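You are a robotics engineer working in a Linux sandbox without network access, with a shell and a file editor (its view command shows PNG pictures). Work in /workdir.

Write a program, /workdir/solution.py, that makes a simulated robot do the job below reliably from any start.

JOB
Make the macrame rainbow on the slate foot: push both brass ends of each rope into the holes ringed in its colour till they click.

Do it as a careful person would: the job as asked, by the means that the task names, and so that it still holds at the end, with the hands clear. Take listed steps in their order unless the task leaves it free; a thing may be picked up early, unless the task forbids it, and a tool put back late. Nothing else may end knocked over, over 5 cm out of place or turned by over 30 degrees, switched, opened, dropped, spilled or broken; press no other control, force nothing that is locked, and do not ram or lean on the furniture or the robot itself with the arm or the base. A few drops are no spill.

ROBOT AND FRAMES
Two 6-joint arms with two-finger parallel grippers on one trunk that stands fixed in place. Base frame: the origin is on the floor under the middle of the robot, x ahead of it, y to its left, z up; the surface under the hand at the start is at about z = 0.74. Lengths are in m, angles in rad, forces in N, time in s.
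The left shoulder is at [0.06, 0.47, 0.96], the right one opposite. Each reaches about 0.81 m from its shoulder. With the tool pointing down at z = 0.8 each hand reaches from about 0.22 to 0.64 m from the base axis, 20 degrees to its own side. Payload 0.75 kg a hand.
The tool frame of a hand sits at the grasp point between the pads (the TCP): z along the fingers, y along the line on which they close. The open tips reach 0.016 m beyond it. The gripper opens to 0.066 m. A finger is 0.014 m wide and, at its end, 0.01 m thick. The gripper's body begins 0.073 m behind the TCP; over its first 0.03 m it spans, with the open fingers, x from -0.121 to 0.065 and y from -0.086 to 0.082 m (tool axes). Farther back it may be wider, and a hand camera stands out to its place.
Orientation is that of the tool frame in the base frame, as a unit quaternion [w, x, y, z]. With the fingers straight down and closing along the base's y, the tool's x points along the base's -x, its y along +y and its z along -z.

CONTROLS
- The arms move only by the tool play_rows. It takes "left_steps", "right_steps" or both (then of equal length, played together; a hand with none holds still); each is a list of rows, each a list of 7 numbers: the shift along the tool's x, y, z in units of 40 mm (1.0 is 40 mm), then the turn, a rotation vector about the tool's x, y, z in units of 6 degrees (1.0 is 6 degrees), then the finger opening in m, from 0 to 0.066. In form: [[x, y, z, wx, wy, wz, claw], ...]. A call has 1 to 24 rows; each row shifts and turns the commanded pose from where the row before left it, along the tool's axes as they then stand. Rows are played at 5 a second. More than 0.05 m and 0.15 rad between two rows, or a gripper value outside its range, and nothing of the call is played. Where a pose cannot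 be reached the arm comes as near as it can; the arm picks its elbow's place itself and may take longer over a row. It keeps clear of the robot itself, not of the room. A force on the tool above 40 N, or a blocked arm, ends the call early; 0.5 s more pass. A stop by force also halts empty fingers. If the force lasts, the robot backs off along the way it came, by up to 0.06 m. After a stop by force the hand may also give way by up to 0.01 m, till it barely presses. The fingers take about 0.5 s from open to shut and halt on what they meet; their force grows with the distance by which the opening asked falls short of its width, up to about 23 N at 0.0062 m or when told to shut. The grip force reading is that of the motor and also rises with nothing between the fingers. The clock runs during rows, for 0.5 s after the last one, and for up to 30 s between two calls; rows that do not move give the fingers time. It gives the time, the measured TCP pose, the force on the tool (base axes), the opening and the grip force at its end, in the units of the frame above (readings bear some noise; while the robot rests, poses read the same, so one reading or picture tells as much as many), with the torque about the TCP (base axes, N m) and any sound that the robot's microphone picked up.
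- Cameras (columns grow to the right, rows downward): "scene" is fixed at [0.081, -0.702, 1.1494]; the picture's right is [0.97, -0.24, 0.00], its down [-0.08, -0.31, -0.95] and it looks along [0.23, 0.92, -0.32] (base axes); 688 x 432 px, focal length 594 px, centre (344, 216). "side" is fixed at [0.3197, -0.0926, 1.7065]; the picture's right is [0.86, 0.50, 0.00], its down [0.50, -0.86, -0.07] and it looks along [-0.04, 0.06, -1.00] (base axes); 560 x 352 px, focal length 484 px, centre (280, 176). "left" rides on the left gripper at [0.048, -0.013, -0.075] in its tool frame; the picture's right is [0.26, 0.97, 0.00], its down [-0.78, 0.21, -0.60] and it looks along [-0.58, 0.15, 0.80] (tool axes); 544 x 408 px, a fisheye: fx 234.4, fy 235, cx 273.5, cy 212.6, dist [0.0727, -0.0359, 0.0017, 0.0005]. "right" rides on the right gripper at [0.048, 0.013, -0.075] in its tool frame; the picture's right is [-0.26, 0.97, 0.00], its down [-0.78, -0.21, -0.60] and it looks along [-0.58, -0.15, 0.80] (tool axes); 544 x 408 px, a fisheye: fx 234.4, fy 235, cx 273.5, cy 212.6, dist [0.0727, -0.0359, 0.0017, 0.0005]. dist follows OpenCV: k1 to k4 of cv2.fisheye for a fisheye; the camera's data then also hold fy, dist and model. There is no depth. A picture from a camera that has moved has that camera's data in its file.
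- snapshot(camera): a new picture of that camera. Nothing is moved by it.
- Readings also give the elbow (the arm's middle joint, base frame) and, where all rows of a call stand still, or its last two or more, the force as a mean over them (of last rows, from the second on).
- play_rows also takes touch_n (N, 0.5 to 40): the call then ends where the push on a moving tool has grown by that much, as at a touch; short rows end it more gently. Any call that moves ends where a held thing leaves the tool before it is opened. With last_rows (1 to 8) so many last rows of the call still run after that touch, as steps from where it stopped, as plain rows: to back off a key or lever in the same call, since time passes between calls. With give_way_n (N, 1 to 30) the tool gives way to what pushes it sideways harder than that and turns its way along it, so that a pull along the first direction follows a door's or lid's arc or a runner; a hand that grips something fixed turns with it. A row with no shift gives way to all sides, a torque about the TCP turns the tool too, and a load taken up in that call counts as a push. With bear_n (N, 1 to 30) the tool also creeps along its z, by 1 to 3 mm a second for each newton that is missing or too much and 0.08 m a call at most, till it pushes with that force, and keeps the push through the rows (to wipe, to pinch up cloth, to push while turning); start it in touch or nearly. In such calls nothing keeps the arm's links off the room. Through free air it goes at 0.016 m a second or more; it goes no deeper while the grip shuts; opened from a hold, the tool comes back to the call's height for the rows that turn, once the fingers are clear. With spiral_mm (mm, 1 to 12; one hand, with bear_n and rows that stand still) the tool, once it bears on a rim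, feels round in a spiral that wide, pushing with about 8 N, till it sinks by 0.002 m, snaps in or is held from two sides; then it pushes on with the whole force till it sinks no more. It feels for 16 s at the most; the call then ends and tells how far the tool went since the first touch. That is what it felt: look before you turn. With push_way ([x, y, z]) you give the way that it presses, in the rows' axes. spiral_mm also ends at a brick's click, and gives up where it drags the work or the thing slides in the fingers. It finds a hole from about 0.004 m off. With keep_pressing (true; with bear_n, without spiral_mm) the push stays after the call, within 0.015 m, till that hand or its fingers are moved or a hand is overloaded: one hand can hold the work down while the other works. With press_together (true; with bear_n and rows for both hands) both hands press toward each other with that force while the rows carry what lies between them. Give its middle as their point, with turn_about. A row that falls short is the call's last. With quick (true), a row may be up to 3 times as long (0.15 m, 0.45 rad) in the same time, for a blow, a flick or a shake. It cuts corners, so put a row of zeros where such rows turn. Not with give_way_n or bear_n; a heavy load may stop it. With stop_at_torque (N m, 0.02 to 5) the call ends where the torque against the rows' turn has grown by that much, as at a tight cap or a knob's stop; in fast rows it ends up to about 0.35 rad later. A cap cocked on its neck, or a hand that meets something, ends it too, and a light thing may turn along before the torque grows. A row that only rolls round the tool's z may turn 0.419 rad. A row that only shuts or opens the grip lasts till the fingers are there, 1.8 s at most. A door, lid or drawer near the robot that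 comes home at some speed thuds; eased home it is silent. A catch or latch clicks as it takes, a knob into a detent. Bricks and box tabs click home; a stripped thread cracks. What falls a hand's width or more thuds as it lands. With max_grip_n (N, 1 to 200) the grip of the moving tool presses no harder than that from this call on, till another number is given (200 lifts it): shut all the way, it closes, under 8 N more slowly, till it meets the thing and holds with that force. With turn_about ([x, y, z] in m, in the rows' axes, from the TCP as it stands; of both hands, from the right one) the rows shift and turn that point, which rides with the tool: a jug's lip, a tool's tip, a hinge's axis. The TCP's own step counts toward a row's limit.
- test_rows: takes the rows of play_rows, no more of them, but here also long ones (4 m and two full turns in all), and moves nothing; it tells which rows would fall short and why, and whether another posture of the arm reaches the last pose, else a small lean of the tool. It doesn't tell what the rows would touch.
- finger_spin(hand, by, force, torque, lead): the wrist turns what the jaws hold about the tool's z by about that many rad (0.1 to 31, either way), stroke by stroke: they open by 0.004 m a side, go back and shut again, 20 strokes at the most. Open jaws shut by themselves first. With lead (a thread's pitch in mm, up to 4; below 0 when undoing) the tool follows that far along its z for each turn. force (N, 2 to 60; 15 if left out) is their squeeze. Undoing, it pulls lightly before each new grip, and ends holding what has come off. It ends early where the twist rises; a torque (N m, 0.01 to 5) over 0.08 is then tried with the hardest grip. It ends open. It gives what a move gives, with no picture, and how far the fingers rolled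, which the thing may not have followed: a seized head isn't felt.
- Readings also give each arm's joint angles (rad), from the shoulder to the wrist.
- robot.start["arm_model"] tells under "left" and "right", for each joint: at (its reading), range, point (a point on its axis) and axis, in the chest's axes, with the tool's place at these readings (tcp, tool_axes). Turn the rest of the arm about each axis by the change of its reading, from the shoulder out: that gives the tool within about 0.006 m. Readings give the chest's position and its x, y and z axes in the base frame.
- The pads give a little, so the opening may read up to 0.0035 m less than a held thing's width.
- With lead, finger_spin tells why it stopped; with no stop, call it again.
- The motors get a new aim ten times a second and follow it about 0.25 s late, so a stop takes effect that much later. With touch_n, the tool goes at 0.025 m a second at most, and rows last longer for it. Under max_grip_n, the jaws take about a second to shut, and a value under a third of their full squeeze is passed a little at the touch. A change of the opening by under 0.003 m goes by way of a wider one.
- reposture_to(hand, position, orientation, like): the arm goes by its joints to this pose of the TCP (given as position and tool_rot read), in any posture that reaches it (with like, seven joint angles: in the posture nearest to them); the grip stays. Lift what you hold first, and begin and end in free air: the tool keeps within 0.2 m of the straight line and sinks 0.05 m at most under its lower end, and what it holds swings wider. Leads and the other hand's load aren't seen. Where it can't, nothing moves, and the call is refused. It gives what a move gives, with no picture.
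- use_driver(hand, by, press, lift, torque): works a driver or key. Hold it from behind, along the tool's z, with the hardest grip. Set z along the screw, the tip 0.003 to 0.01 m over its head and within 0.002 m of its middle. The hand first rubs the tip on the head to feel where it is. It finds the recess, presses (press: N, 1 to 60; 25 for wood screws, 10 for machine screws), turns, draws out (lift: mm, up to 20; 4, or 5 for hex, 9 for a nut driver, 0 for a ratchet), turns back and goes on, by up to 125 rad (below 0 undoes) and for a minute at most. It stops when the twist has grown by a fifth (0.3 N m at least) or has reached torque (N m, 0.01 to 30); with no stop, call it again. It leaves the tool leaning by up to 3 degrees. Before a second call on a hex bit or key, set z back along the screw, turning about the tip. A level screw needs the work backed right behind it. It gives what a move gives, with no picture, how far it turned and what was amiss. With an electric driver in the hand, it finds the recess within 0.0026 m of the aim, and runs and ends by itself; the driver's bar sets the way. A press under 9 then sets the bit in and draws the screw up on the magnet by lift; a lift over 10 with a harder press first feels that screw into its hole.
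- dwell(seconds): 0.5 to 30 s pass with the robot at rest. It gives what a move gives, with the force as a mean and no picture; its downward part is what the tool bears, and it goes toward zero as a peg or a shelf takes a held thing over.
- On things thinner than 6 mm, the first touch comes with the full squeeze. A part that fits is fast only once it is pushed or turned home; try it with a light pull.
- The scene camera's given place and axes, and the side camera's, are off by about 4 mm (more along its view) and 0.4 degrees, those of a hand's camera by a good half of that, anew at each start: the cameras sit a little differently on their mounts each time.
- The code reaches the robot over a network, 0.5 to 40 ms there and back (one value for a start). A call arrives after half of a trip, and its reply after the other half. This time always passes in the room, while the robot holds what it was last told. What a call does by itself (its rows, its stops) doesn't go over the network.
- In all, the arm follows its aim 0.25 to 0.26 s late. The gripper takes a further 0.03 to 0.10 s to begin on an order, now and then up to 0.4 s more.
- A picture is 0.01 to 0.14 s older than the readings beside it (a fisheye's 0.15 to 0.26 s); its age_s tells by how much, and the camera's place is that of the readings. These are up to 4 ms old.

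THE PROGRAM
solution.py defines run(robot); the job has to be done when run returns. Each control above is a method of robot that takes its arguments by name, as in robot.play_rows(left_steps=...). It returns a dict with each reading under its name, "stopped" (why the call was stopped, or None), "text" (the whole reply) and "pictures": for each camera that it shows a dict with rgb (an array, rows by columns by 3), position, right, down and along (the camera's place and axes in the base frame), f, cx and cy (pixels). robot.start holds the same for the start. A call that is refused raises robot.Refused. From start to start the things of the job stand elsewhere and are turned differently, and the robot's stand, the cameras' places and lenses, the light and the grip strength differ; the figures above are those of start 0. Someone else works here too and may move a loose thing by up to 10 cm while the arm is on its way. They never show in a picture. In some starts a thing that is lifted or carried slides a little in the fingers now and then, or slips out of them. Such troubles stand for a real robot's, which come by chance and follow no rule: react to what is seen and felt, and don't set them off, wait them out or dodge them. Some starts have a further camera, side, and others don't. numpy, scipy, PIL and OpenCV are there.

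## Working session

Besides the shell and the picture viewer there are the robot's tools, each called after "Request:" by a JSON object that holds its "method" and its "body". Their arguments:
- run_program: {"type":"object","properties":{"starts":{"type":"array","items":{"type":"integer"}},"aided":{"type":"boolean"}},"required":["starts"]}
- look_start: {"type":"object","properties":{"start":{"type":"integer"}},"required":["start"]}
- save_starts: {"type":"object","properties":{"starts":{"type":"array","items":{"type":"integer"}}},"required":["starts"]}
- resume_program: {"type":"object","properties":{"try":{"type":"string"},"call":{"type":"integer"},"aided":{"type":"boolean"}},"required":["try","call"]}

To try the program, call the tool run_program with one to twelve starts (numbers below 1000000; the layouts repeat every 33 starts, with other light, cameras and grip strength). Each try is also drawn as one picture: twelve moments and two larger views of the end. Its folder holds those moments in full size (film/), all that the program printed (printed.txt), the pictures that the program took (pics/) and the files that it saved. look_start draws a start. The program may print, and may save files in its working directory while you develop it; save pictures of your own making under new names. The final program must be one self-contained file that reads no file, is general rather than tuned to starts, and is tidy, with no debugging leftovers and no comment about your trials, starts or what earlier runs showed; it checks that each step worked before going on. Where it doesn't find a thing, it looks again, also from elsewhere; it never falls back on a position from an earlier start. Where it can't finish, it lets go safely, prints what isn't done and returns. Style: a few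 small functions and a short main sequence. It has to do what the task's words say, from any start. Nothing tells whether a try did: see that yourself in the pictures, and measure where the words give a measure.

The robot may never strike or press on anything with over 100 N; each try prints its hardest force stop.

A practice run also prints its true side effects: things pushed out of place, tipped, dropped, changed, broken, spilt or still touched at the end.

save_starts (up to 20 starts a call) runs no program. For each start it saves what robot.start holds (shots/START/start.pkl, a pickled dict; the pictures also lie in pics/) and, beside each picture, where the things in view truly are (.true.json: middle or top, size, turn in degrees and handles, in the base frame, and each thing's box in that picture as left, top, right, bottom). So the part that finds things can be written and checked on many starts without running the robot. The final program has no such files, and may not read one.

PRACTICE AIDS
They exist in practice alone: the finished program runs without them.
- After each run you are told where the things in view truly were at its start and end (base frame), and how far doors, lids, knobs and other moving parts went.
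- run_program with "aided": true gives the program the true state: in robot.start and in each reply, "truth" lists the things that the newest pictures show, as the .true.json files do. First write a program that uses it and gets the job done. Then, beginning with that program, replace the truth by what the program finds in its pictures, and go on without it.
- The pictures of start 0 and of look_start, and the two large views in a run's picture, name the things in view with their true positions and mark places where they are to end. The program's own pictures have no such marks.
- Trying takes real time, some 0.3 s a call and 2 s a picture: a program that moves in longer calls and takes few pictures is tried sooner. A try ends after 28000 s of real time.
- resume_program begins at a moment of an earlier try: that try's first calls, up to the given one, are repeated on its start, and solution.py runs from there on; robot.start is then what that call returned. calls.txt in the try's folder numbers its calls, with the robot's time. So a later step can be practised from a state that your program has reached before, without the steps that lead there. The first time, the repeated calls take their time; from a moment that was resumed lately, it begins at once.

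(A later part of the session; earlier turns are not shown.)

```bash
cd /workdir && cat src/p4.py
```

```text
# ---------------------------------------------------------------- planning

HELD_OPENING, RELEASE_OPENING, APPROACH = 0.015, 0.019, 0.06
MOST_FAILURES = 12
# Ways to set the jaws: opening and offset, then the cost of a rope under either finger and of the way itself.
# A finger that hugs the ferrule slides down into the groove beside it and wedges a neighbour aside.
JAWS = {(0.029, 0): ((300, 300), 0), (0.02, 0): ((120, 120), 0.25),
        (0.021, 0.0035): ((50, 300), 0.2), (0.021, -0.0035): ((300, 50), 0.2)}
SLANTED_JAWS = {(0.038, 0): ((300, 300), 0.4)}
Grasp = collections.namedtuple("Grasp", "cost plug tool opening wrist")


def ideal_hold(angle):
    """A plug in the tool frame, gripped behind the ferrule's middle, its pin at an angle to the fingers."""
    axis = np.array([np.sin(angle), 0, np.cos(angle)])
    return Plug(np.array([0.002, 0, 0.01]) + 0.0025 * axis, axis)


def holding(plug, sideways, held):
    """The tool pose that puts the held plug in another's place, the fingers closing along `sideways`."""
    return plug.frame(sideways) @ np.linalg.inv(held.frame(Y))


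def drawn_back(tool, distance=APPROACH):
    return tool @ pose(-distance * Z)


def over_hole(hole, heading, held, height):
    return holding(Plug(hole + (height + PIN_TIP) * Z, -Z), turn(Z * heading) @ Y, held)


def headings(arm, hole, held):
    """The directions from which the hand can put the held plug in a hole, the best first."""
    options = []
    for off_square in np.radians(np.arange(-40, 41, 4)):
        heading = arm.calibration.x[-1] + off_square
        tools = [over_hole(hole, heading, held, height) for height in (-0.014, 0.02)]
        if arm.choose_wrist(tools):
            gap = arm.room.clearance(tools, HELD_OPENING)
            stretch = np.linalg.norm(to_world(tools[0], -HAND * Z) - SHOULDER)
            if gap > 0.0005:
                options.append((abs(off_square) + 200 * max(0.004 - gap, 0) + 30 * max(stretch - 0.575, 0), heading))
    return [heading for _, heading in sorted(options)]


def grasps(arm, plug, ropes, angles, slant=0):
    """Ways to grip a plug, the best first: deep, with room for the hand, and with no rope under the fingers.

    With a slant the jaws do not stand square to the plug; they turn it as they shut.
    """
    cells = np.vstack([*ropes.values(), np.zeros(3)])
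    others = cKDTree(cells[plug.distance(cells, 0.03) > 0.0115])
    plug = Plug(plug.centre, turn(Z * slant) @ plug.axis, plug.colour, plug.score)
    across = plug.frame(unit(np.cross(plug.axis, (0.1, 0.2, 1))))[:3, :3]
    options = []
    for (opening, aside), (fear, toll) in (SLANTED_JAWS if slant else JAWS).items():
        fingers, fear = np.array([finger_points(opening, side) for side in (-1, 1)]), np.array(fear)
        for angle, roll in np.radians(grid(angles, np.arange(0, 360, 5))):
            tool = holding(plug, across @ (np.cos(roll), np.sin(roll), 0), ideal_hold(angle)) @ pose(aside * Y)
            shallow = max(TABLE + 0.0005 - to_world(tool, fingers)[..., 2].min(), 0) / max(-tool[2, 2], 0.15)
            way_in = [drawn_back(tool, shallow + back) for back in (0, 0.015, 0.035, APPROACH)]
            if tool[2, 2] > -0.15 or shallow > 0.0045 or not (wrist := arm.choose_wrist(way_in)):
                continue
            tips, body = (np.concatenate([to_world(t, points) for t in way_in], -2) for points in (fingers, HAND_BODY))
            gap = min(arm.room.gaps(np.vstack(tips))[1].min(), np.min(arm.room.gaps(body)) - 0.006)
            if gap > 0.001:
                on_tips, on_body = (np.maximum(0.005 - others.query(points, distance_upper_bound=0.01)[0], 0)
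                                    for points in (tips, body))
                cost = (300 * shallow + 8 * (shallow > 0) * tool[2, 1] ** 2 + 150 * max(0.008 - gap, 0)
                        + fear @ (on_tips.max(1) + on_tips.sum(1) / 50) + 60 * on_body.max()
                        + 80 * max(-arm.room.from_arches(body, 2), 0)
                        + np.radians(max(angles)) - angle + toll + 1.5 * arm.room.repetition(way_in[0]))
                options.append(Grasp(cost, plug, way_in[0], opening, wrist))
    return sorted(options, key=lambda grasp: grasp.cost)


def leash_path(arm, start, end, held, rise):
    """Joint angles between two postures that lead the held plug on a level line and turn it little, or None."""
    path = [start, *joint_stops(start, end, 0.3)]
    places = np.linspace(*(to_world(arm.calibration.hand(q), held.centre) for q in (start, end)), len(path))
    places[:, 2] = places[:, 2].max() + rise
    path = [arm.calibration.bring(q, held.centre, place) for q, place in zip(path, places)]
    if any(q is None for q in path):
        return None
    tools = [arm.calibration.hand(q) for q in path]
    turns = [np.linalg.norm(twist_between(*pair)[3:]) for pair in [(tools[0], tools[-1]), *zip(tools, tools[1:])]]
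    return path if sum(turns[1:]) < turns[0] + 0.7 and arm.room.clearance(tools, HELD_OPENING) > 0.002 else None


def plan_leash(arm, start, held):
    """For a plug whose rope is already fast: the way to its hole and the heading there, or None."""
    hole = arm.room.hole(held.colour, -min(arm.room.seated[held.colour]))
    for heading in headings(arm, hole, held)[:5]:
        tools = [over_hole(hole, heading, held, height) for height in (0.012, -0.014)]
        ends = [arm.calibration.joints_for(tools[0], wrist) for wrist in (1, -1) if arm.choose_wrist(tools, [wrist])]
        for end in sorted(ends, key=lambda q: np.abs(q - start).max()):
            for rise in (0.008, 0.025, 0.05):
                if (path := leash_path(arm, start, end, held, rise)) is not None:
                    return path, heading
    return None


def plan_grasp(arm, plugs, ropes):
    """The best grasp of any of these plugs, or None; a second end must also get to its hole."""
    options = [grasp for plug in plugs for grasp in grasps(arm, plug, ropes, (46, 54, 62))[:20]]
    for grasp in sorted(options, key=lambda grasp: grasp.cost - 3 * grasp.plug.score):
        if not arm.room.seated[grasp.plug.colour]:
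            return grasp
        held = grasp.plug.seen_from(grasp.tool)
        held.centre[1] = 0
        for wrist in (grasp.wrist, -grasp.wrist):
            if (arm.choose_wrist([drawn_back(grasp.tool), grasp.tool], [wrist])
                    and plan_leash(arm, arm.calibration.joints_for(grasp.tool, wrist), held)):
                return grasp._replace(wrist=wrist)
    return None


def first_that_drags(arm, options, shift, lift=0):
    """The first of these grasps from which the hand can rise and make this shift, and the poses it then passes."""
    for grasp in options:
        way = [shifted(grasp.tool, step) for step in ((shift[2] + lift) * Z, shift + lift * Z, shift)]
        passed = [grasp.tool, *np.linspace(way[0], way[1], 8), way[2]]
        wrist = arm.choose_wrist([drawn_back(grasp.tool), *passed, drawn_back(way[2])])
        if wrist and arm.room.clearance(passed[1:], grasp.opening) > 0.004:
            return grasp._replace(wrist=wrist), way if lift else way[:2]
    return None


def plan_rehang(arm, plugs, ropes):
    """Where to grip a rope that is fast at one end, and how to shift its other end to the front of the foot."""
    for plug in plugs:
        pieces = [Plug(plug.centre - back * plug.axis, plug.axis) for back in (0, 0.03, 0.045)]
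        options = [grasp for piece in pieces for grasp in grasps(arm, piece, ropes, (30, 50, 70, 90, 110))[:8]]
        shift = to_world(arm.calibration.foot(), -(0.03 + HOLE_OFFSET[plug.colour] / 2) * X) - plug.centre
        shift[2] = max(FOOT_TOP - plug.tip()[2], 0) + 0.008
        if drag := first_that_drags(arm, sorted(options, key=lambda grasp: grasp.cost), shift):
            return drag
    return None


def rope_pieces(cells, plugs):
    """The ends and short pieces of a rope on the table, each facing both ways, in the form of plugs."""
    lines = [(plug.centre[:2], plug.axis[:2]) for plug in plugs]
    for near in sorted(cKDTree(cells).query_ball_point(cells, 0.015), key=len, reverse=True):
        centre = cells[near, :2].mean(0)
        if len(near) > 20 and all(np.linalg.norm(centre - other) > 0.025 for other, _ in lines):
            lines.append((centre, np.linalg.svd(cells[near, :2] - centre)[2][0]))
    return [Plug(np.r_[centre, TABLE + FERRULE_RADIUS], np.r_[way * axis, 0])
            for centre, axis in lines for way in (1, -1)]


def plan_drag(arm, colour, plugs, ropes, lift=0):
    """Where to grip a lying rope and how to shift it into the open, lifted so far on the way; or None.

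    The shift goes partly sideways and the grip leads it, which draws the two ends apart.
    A rope that reaches under the platform is drawn well out, or it would slide off the table's edge there.
    """
    lying = arm.room.lying_part(ropes[colour])
    whole = np.vstack([lying[::10], *((plug.centre, plug.tip()) for plug in plugs)])
    if len(whole) < 2:
        return None
    sideways = np.r_[np.linalg.svd(whole[:, :2] - whole[:, :2].mean(0), full_matrices=False)[2][1], 0]
    cells = np.vstack(list(ropes.values()))
    others = cKDTree(np.vstack([cells[cKDTree(whole).query(cells)[0] > 0.018], np.zeros(3)]))
    outward = 0.15 if whole[:, 0].min() < PLATFORM[0] + PLATFORM_HALF[0] + 0.025 else -1

    def crowding(shift):
        way = [whole + share * shift for share in (0, 0.25, 0.5, 0.75, 1)]
        gaps = [arm.room.gaps(points)[1].min() for points in way]
        apart = np.array([others.query(points)[0] for points in way])
        outside = np.maximum((0.3, -0.42) - way[-1].min(0)[:2], 0) + np.maximum(way[-1].max(0)[:2] - (0.44, 0.08), 0)
        return (0.15 * np.linalg.norm(shift) + outside.sum() + max(0.04 - abs(shift @ sideways), 0)
                + max(0.05 - gaps[-1], 0) + 10 * max(min(gaps[0], 0.02) - min(gaps), 0)
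                + 3 * max(0.04 - apart[-1].min(), 0) + np.mean(apart[1:] < 0.015) + 2 * max(outward - shift[0], 0))

    shifts = grid(np.arange(-0.2, 0.21, 0.02), np.arange(-0.32, 0.3, 0.02), [0])
    pieces = rope_pieces(lying[lying[:, 2] < TABLE + 0.013], plugs)
    options = [grasp for piece in pieces for slant in (0, -0.55, 0.55)
               for grasp in grasps(arm, piece, ropes, (60, 75, 90), slant)[:2]]
    shortest = np.clip(0.04 * len(arm.room.tried), 0.045, 0.22)  # where short shifts did not help, go farther
    for shift in sorted(shifts[np.linalg.norm(shifts, axis=1) > shortest], key=crowding)[:200]:
        lead = 4 * unit(shift) + 10 * sideways * np.sign(shift @ sideways)
        options.sort(key=lambda grasp: grasp.cost - grasp.plug.centre @ lead)
        if drag := first_that_drags(arm, options, shift + 0.008 * Z, lift):
            return drag
    return None


# ---------------------------------------------------------------- the steps

# Ways to look at a rope: the hand's heading and tilt in degrees, and the camera's distance.
LYING_SIGHTS = ((60, 20, 0.24), (0, -18, 0.24), (70, -25, 0.24))
STANDING_SIGHTS = ((40, 40, 0.24), (0, 0, 0.3), (-15, 40, 0.24), (10, 60, 0.22))


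def survey_foot(arm):
    """Find the foot and the card beside it."""
    views = []
    for x, y, heading, tilt in ((0.48, -0.08, 0, 12), (0.48, -0.2, 10, 25), (0.5, 0.05, 30, 30), (0.4, -0.1, 0, 0)):
        views += arm.views_of((x, y, TABLE), [(heading, tilt, 0.33)])
        if arm.calibration.foot_known():
            beside = to_world(arm.calibration.foot(), 0.16 * Y - 0.03 * X)
            arm.room.card = find_card(views + arm.views_of(beside, [(20, 20, 0.3), (90, 20, 0.3)]))
            return
    raise Trouble("the foot was not found")


def survey_rope(arm, colour, attempt):
    """Views that show where a rope's loose ends are, roughly, and that place; it varies with the attempt."""
    if arm.room.seated[colour]:
        front, along = ((1, 0.3), (0.4, -1), (0.4, 1.2))[attempt % 3]
        side = min(arm.room.seated[colour])
        return [], to_world(arm.calibration.foot(), HOLE_OFFSET[colour] * (along * side * Y - front * X))
    x = (0.28, 0.33, 0.25)[attempt % 3]
    views = [view for y in (-0.05, -0.2, -0.35) for view in arm.views_of((x, y, TABLE), [(0, 0, 0.38)])]
    lying = arm.room.lying_part(find_ropes(views)[colour])
    return views, lying.mean(0) if len(lying) else to_world(arm.calibration.foot(), -0.03 * X)


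def loose_ends(room, views, colour):
    plugs = [plug for plug in find_plugs(views, colour, 0.3 if room.seated[colour] else 0.5)
             if np.all(room.gaps(np.array([plug.centre, plug.tip()]))[1] > (0.003, -0.004))]
    return [plug for plug in plugs if plug.score > plugs[0].score - 0.15][:2 - len(room.seated[colour])]


def find_ends(arm, colour, attempt):
    """A rope's loose ends and the views that show them; doubtful ones are looked at from closer by."""
    views, target = survey_rope(arm, colour, attempt)
    sights = np.array(STANDING_SIGHTS if arm.room.seated[colour] else LYING_SIGHTS) + ((0, 25, -20)[attempt % 3], 0, 0)
    views += arm.views_of(target, sights)
    plugs = loose_ends(arm.room, views, colour)
    if plugs and plugs[0].score < 0.75:
        views += arm.views_of(np.mean([plug.centre for plug in plugs], 0), sights[-2:] + (20, 0, -0.05))
        plugs = loose_ends(arm.room, views, colour)
    return plugs, views


def close_on(arm, tool, opening, plug=None):
    """Move in along the fingers, which may just meet the table, and shut them. A plug is sighted on the way."""
    arm.opening, arm.clicked = opening, False
    arm.settle(drawn_back(tool, 0.022), 0.0015)
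    if plug:
        tool = shifted(tool, sidestep(arm.look(), plug, tool[:3, 1]))
        arm.settle(drawn_back(tool, 0.022), 0.001)
    with contextlib.suppress(Trouble):  # it may stop a little short
        arm.glide(tool, 0.006)
    arm.relax()
    if np.linalg.norm(arm.tool[:3, 3] - tool[:3, 3]) > 0.007:
        raise Trouble("something is in the fingers' way")
    arm.grip(0)
    if not (0.0125 < arm.width < 0.0165 if plug else 0.006 < arm.width):
        raise Trouble("the fingers closed on nothing, or on the wrong thing")


def drag_clear(arm, grasp, way):
    """Grip a rope, lead it through these poses of the hand and let go."""
    arm.room.tried.append(grasp.tool)
    arm.swing(drawn_back(grasp.tool), grasp.wrist)
    close_on(arm, grasp.tool, grasp.opening)
    for tool in way:
        arm.glide(tool, 0.01)
    let_go(arm)


def pick_up(arm, grasp, views, fussy):
    """Look at the plug once more from close by and grip it. Returns it in the tool frame."""
    arm.room.tried.append(grasp.tool)
    arm.swing(drawn_back(grasp.tool), grasp.wrist)
    close = arm.look()
    plug = refine_plug(views + [close], grasp.plug, 0.002)
    if score_plug([close], plug) < 0.45 or np.linalg.norm(plug.centre - grasp.plug.centre) > 0.008:
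        if fussy:
            raise Trouble("the plug is hidden, or not where it was seen")
        plug = grasp.plug
    tool = holding(plug, grasp.tool[:3, 1], grasp.plug.seen_from(grasp.tool))
    tool[2, 3] += max(TABLE + 0.0005 - to_world(tool, hand_points(grasp.opening))[:, 2].min(), 0)
    close_on(arm, tool, grasp.opening, plug)
    held = check_hold(arm, plug.seen_from(arm.tool))
    if fussy and held.centre[2] > FINGER_TIP + 0.001:
        raise Trouble("the grip is too shallow")
    return held


def check_hold(arm, held):
    """Look, and measure the plug between the fingers anew."""
    view = arm.look()
    if arm.width < 0.0125:
        raise Trouble("the plug slipped out of the fingers")
    seen = measure_held(view, arm.calibration.seat(), held)
    if seen.score < 0.4:
        slid = measure_held(view, arm.calibration.seat(), held, (-0.02, -0.015, -0.01, 0.009))
        seen = slid if slid.score > 0.5 else seen
    return seen


def plan_landing(arm, hole, heading, held, side):
    """How to let a hanging rope down in front of its hole: the joint angles from above down to there."""
    offset, axes, options = HOLE_OFFSET[held.colour], arm.calibration.foot()[:3, :3], []
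    for share, aside, wrist in grid([1, 0.8, 0.6, 0.4], np.arange(0, 0.1, 0.02), [1, -1]):
        front = hole - axes @ (share * (0.05 + offset), side * aside, 0)
        down = [over_hole(front, heading, held, height) for height in np.linspace(0.04 + 2 * offset, 0.02, 5)]
        way_in = strides(down[-1], over_hole(hole, heading, held, 0.008), 0.02)
        path = [arm.calibration.joints_for(tool, wrist) for tool in down]
        if all(q is not None for q in path) and arm.choose_wrist([down[-1], way_in[-1]], [wrist]):
            tight = max(0.008 - arm.room.clearance([*down, *way_in[:-1]], HELD_OPENING), 0)
            travel = np.abs(np.diff([arm.q, *path], axis=0)).max(1) @ (0.3, 1, 1, 1, 1)
            options.append((30 * tight + 0.15 * (1 - share) + aside + 0.01 * travel, path))
    return min(options, key=lambda option: option[0])[1] if options else None


def carry_first(arm, held, side):
    """Bring a plug upright to its hole, low from the front, so that the other end trails in front of the foot."""
    for heading in headings(arm, arm.room.hole(held.colour, side), held):
        if path := plan_landing(arm, arm.room.hole(held.colour, side), heading, held, side):
            break
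    else:
        raise Trouble("the hole is out of reach")
    arm.swing(arm.calibration.hand(path[0]), np.sign(path[0][4]), least_height=arm.tool[2, 3])
    arm.follow(path[1:])
    held = check_hold(arm, held)
    hole = arm.room.hole(held.colour, side)
    front = (to_world(arm.tool, held.tip()) - hole) * (1, 1, 0)
    for share in (0.7, 0):
        arm.glide(over_hole(hole + share * front, heading, held, 0.008), 0.012)
    return heading


def carry_second(arm, held):
    plan = plan_leash(arm, arm.q, held)
    if plan is None:
        raise Trouble("no way to the hole")
    arm.follow(plan[0])
    return plan[1]


def pin_depth(arm, held):
    return FOOT_TOP - to_world(arm.tool, held.tip())[2]


def enter_hole(arm, held, side, heading, probe):
    """Hover over the hole, a little beyond or short of it by `probe`, and lower the pin gently."""
    for look in range(5):
        goal = over_hole(arm.room.hole(held.colour, side) + probe * turn(Z * heading) @ X, heading, held, 0.003)
        miss = to_world(arm.tool, held.tip()) - to_world(goal, held.tip())
        if look == 4 or np.linalg.norm(miss * (1, 1, 0.4)) < 0.0012:
            break
        arm.settle(goal)
        held = steadied(held, check_hold(arm, held))
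    for depth in (0.003, 0.006, 0.009, 0.009):
        arm.glide(shifted(goal, -depth * Z), 0.003)
    return held


def steadied(held, seen):
    """The mean of two measurements of the held plug, unless it has slid between them."""
    if abs((seen.tip() - held.tip()) @ X) > 0.002:
        return seen
    return Plug((held.centre + seen.centre) / 2, held.axis + seen.axis, held.colour, seen.score)


def press(arm, held):
    """Press the pin down till it clicks, rocking it if it sticks."""
    for rock in (0, 5, -10):
        rows = [[0, 0, 0, 0, rock / 6 / 8 * (k < 8), 0, 0] for k in range(24)]
        reply = arm.robot.play_rows(right_steps=rows, bear_n=20, give_way_n=1, push_way=(-arm.tool[2, :3]).tolist(),
                                    turn_about=held.tip().tolist())
        if arm.read(reply)["stopped"] or arm.clicked:
            break
    arm.calibration.doubt_foot(0.002)


def resists_pull(arm):
    arm.relax()
    pulled = shifted(arm.tool, 0.007 * Z)
    arm.glide(pulled, 0.004)
    short = pulled[2, 3] - arm.tool[2, 3]
    arm.relax()
    return short > 0.0035


def latches(arm, held):
    """Press a plug that stands in its hole. Returns whether it clicked and then bore a light pull."""
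    press(arm, held)
    if arm.width < 0.0125 and not arm.clicked:
        raise Trouble("the plug slipped out of the fingers")
    return arm.clicked and resists_pull(arm)


def comes_out(arm, held):
    """Lift the pin clear of the foot, pulling too lightly to lift the foot with it. Returns whether it came."""
    arm.relax()
    asked = arm.tool[2, 3]
    while pin_depth(arm, held) > -0.004:
        if asked - arm.tool[2, 3] > 0.011:
            arm.relax()
            return False
        arm.glide(shifted(arm.tool, 0.005 * Z), 0.003)
        asked += 0.005
    arm.clicked = False
    return True


def leave_seated(arm, colour, side):
    arm.room.seated[colour].add(side)
    arm.room.unsure, arm.room.tried = None, []
    let_go(arm)


def push_home(arm, held, side, heading):
    """Put the pin in its hole and press it home; where it misses or jams, try a little to either side."""
    for probe in (-0.0017, -0.0037, 0.0005, -0.0025, -0.006, 0.003):
        home = over_hole(arm.room.hole(held.colour, side), heading, held, -0.014)
        if arm.room.clearance([home], HELD_OPENING) < -0.001:
            raise Trouble("the plug has slid too far between the fingers")
        arm.room.unsure = (held.colour, side)
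        held = enter_hole(arm, held, side, heading, probe)
        if pin_depth(arm, held) > 0.003 and latches(arm, held):
            return leave_seated(arm, held.colour, side)
        if not comes_out(arm, held):
            let_go(arm)
            raise Trouble("the pin is jammed")
        held = check_hold(arm, held)
    raise Trouble("the pin did not go home")


def press_again(arm, colour, side):
    """Take a fresh hold of a plug that stands in its hole without having clicked; press it home or set it in anew."""
    plug, held = Plug(arm.room.hole(colour, side) + (FERRULE_HALF + 0.003) * Z, -Z, colour), ideal_hold(np.radians(54))
    held.colour = colour
    for heading in headings(arm, arm.room.hole(colour, side), held):
        tool = holding(plug, turn(Z * heading) @ Y, held)
        if wrist := arm.choose_wrist([drawn_back(tool), tool]):
            arm.swing(drawn_back(tool), wrist)
            arm.look()
            tool[:2, 3] += (arm.room.hole(colour, side) - plug.centre)[:2]
            close_on(arm, tool, 0.023)
            if latches(arm, held) or not comes_out(arm, held):
                return leave_seated(arm, colour, side)
            return push_home(arm, check_hold(arm, held), side, heading)
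    raise Trouble("the hole is out of reach")


def let_go(arm):
    """Open a little, back away, and open wide."""
    arm.grip(min(max(RELEASE_OPENING, arm.width + 0.004, arm.opening), WIDE_OPEN))
    arm.glide(drawn_back(arm.tool, 0.035), 0.008)
    arm.glide(shifted(drawn_back(arm.tool, 0.05), 0.02 * Z))
    arm.grip(WIDE_OPEN)


def set_down(arm):
    """Lower what the hand holds to the table, clear of the foot."""
    points = np.vstack([hand_points(RELEASE_OPENING), ideal_hold(np.radians(54)).tip()])
    for back in np.arange(0, 0.15, 0.02):
        above_table = shifted(arm.tool, -back * arm.calibration.foot()[:3, 0])
        drop = arm.room.gaps(to_world(above_table, points))[0].min() - 0.008
        if drop < 0.01 or all(arm.room.gaps(to_world(above_table, points) - share * drop * Z)[1].min() > 0.008
                              for share in (0, 0.5, 1)):
            break
    if drop >= 0.01:
        for tool in (shifted(arm.tool, 0.015 * Z), shifted(above_table, 0.015 * Z), shifted(above_table, -drop * Z)):
            arm.glide(tool, 0.01)


def recover(arm):
    """After a step went wrong: take the load off the hand, put down what it holds and let go."""
    for step in (Arm.relax, set_down, let_go, let_go):
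        if arm.opening < WIDE_OPEN and (step is not set_down or arm.opening < 0.006 < arm.width and not arm.clicked):
            with contextlib.suppress(Trouble, arm.robot.Refused):
                step(arm)


def rope_in_the_way(room, colour, plugs, views, ropes):
    """Another loose rope that lies across this loose one, or against one of these plugs; or None."""
    lying = room.lying_part(ropes[colour])
    for other in (c for c, sides in room.seated.items() if c != colour and not sides):
        if not room.seated[colour] and len(lying) and lies_across(views, colour, other, lying):
            return other
        for plug in plugs:
            distances = plug.distance(room.on_open_table(ropes[other], 0.05))
            if np.sum((distances > 0.012) & (distances < 0.03)) > 25:
                return other
    return None


def choose_grasp(arm, colour, attempt):
    """A grasp of a loose end, with the views and the ropes; if that is hard to get at, a rope is shifted first.

    A rope that crosses itself untwists if the end of its lower leg goes in first.
    """
    fast = bool(arm.room.seated[colour])
    for good_enough in (3, np.inf) if fast else (1.2, 2, np.inf):
        ends, views = find_ends(arm, colour, attempt)
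        ropes = find_ropes(views)
        plugs = [end for end in ends if fast or attempt > 4 or not crosses_on_top(views, end, ropes[colour])] or ends
        grasp, drag = plan_grasp(arm, plugs, ropes), None
        to_free = plugs if len(plugs) < len(ends) or fast and arm.room.tried else []
        if good_enough < np.inf and (other := rope_in_the_way(arm.room, colour, to_free, views, ropes)):
            its_plugs, its_views = find_ends(arm, other, attempt)
            drag = plan_drag(arm, other, its_plugs, find_ropes(its_views), lift=0 if fast else 0.08)
        if not drag and (grasp.cost if grasp else 99) > good_enough:
            drag = plan_rehang(arm, plugs, ropes) if fast else plan_drag(arm, colour, plugs, ropes)
        if not drag:
            break
        drag_clear(arm, *drag)
    if grasp is None:
        raise Trouble("no loose end can be gripped")
    return grasp, views, ropes


def plug_one_end(arm, colour, attempt):
    grasp, views, ropes = choose_grasp(arm, colour, attempt)
    held = pick_up(arm, grasp, views, fussy=attempt % 3 < 2)
    if arm.room.seated[colour]:
        side, heading = -min(arm.room.seated[colour]), carry_second(arm, held)
    else:
        arm.glide(shifted(arm.tool, 0.04 * Z), 0.01)
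        held = check_hold(arm, held)
        side = -1 if bends_left(grasp.plug, ropes[colour]) else 1  # the rope must arch towards its other hole
        arm.rise(1.0)
        heading = carry_first(arm, held, side)
    push_home(arm, check_hold(arm, held), side, heading)


def ropes_rising(arm):
    """Look at the foot. Returns the holes, as colour and side, from which their own rope rises."""
    views = arm.views_of(arm.calibration.foot()[:3, 3], [(20, 45, 0.26), (-10, 45, 0.26)])
    if not views:
        raise Trouble("the foot cannot be looked at")
    stub = grid([0], [-0.003, 0, 0.003], [0.031, 0.035, 0.039])
    return {(colour, side) for colour in HOLE_OFFSET for side in (-1, 1)
            if max(view.shows(colour, arm.room.hole(colour, side) + stub).mean() for view in views) > 0.3}


def inspect(arm):
    """Press home an end that was left standing in its hole, and strike off one that has left a finished arch."""
    rising = ropes_rising(arm)
    if arm.room.unsure in rising and arm.room.regrips[arm.room.unsure] < 3:
        arm.room.regrips[arm.room.unsure] += 1
        press_again(arm, *arm.room.unsure)
    arm.room.unsure = None
    for colour, sides in arm.room.seated.items():
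        if len(sides) == 2 and (missing := {side for side in sides if (colour, side) not in rising}):
            sides -= missing
            raise Trouble(f"an end of the {colour} rope has come out")


def next_job(room, failures):
    """The outermost rope that still has an end to plug in, with the number of its ends seated; or None."""
    jobs = [(colour, len(sides)) for colour, sides in room.seated.items() if len(sides) < 2]
    return next((job for job in jobs if failures[job] < MOST_FAILURES), None)


def run(robot):
    park_left_hand(robot)
    arm = Arm(robot)
    arm.look()
    home, failures = arm.tool, collections.Counter()
    while job := next_job(arm.room, failures):
        try:
            if arm.room.card is None:
                survey_foot(arm)
            if arm.room.unsure:
                inspect(arm)
            if job == next_job(arm.room, failures):
                plug_one_end(arm, job[0], failures[job])
            if len(arm.room.seated[job[0]]) == 2:
                inspect(arm)
        except (Trouble, robot.Refused) as trouble:
            print(f"{job[0]} rope: {trouble}")
            failures[job] += 1
            recover(arm)
    with contextlib.suppress(Trouble, robot.Refused):
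        arm.swing(home, 1)
    for colour, sides in arm.room.seated.items():
        if len(sides) < 2:
            print(f"Not done: {2 - len(sides)} end(s) of the {colour} rope are not plugged in.")
```

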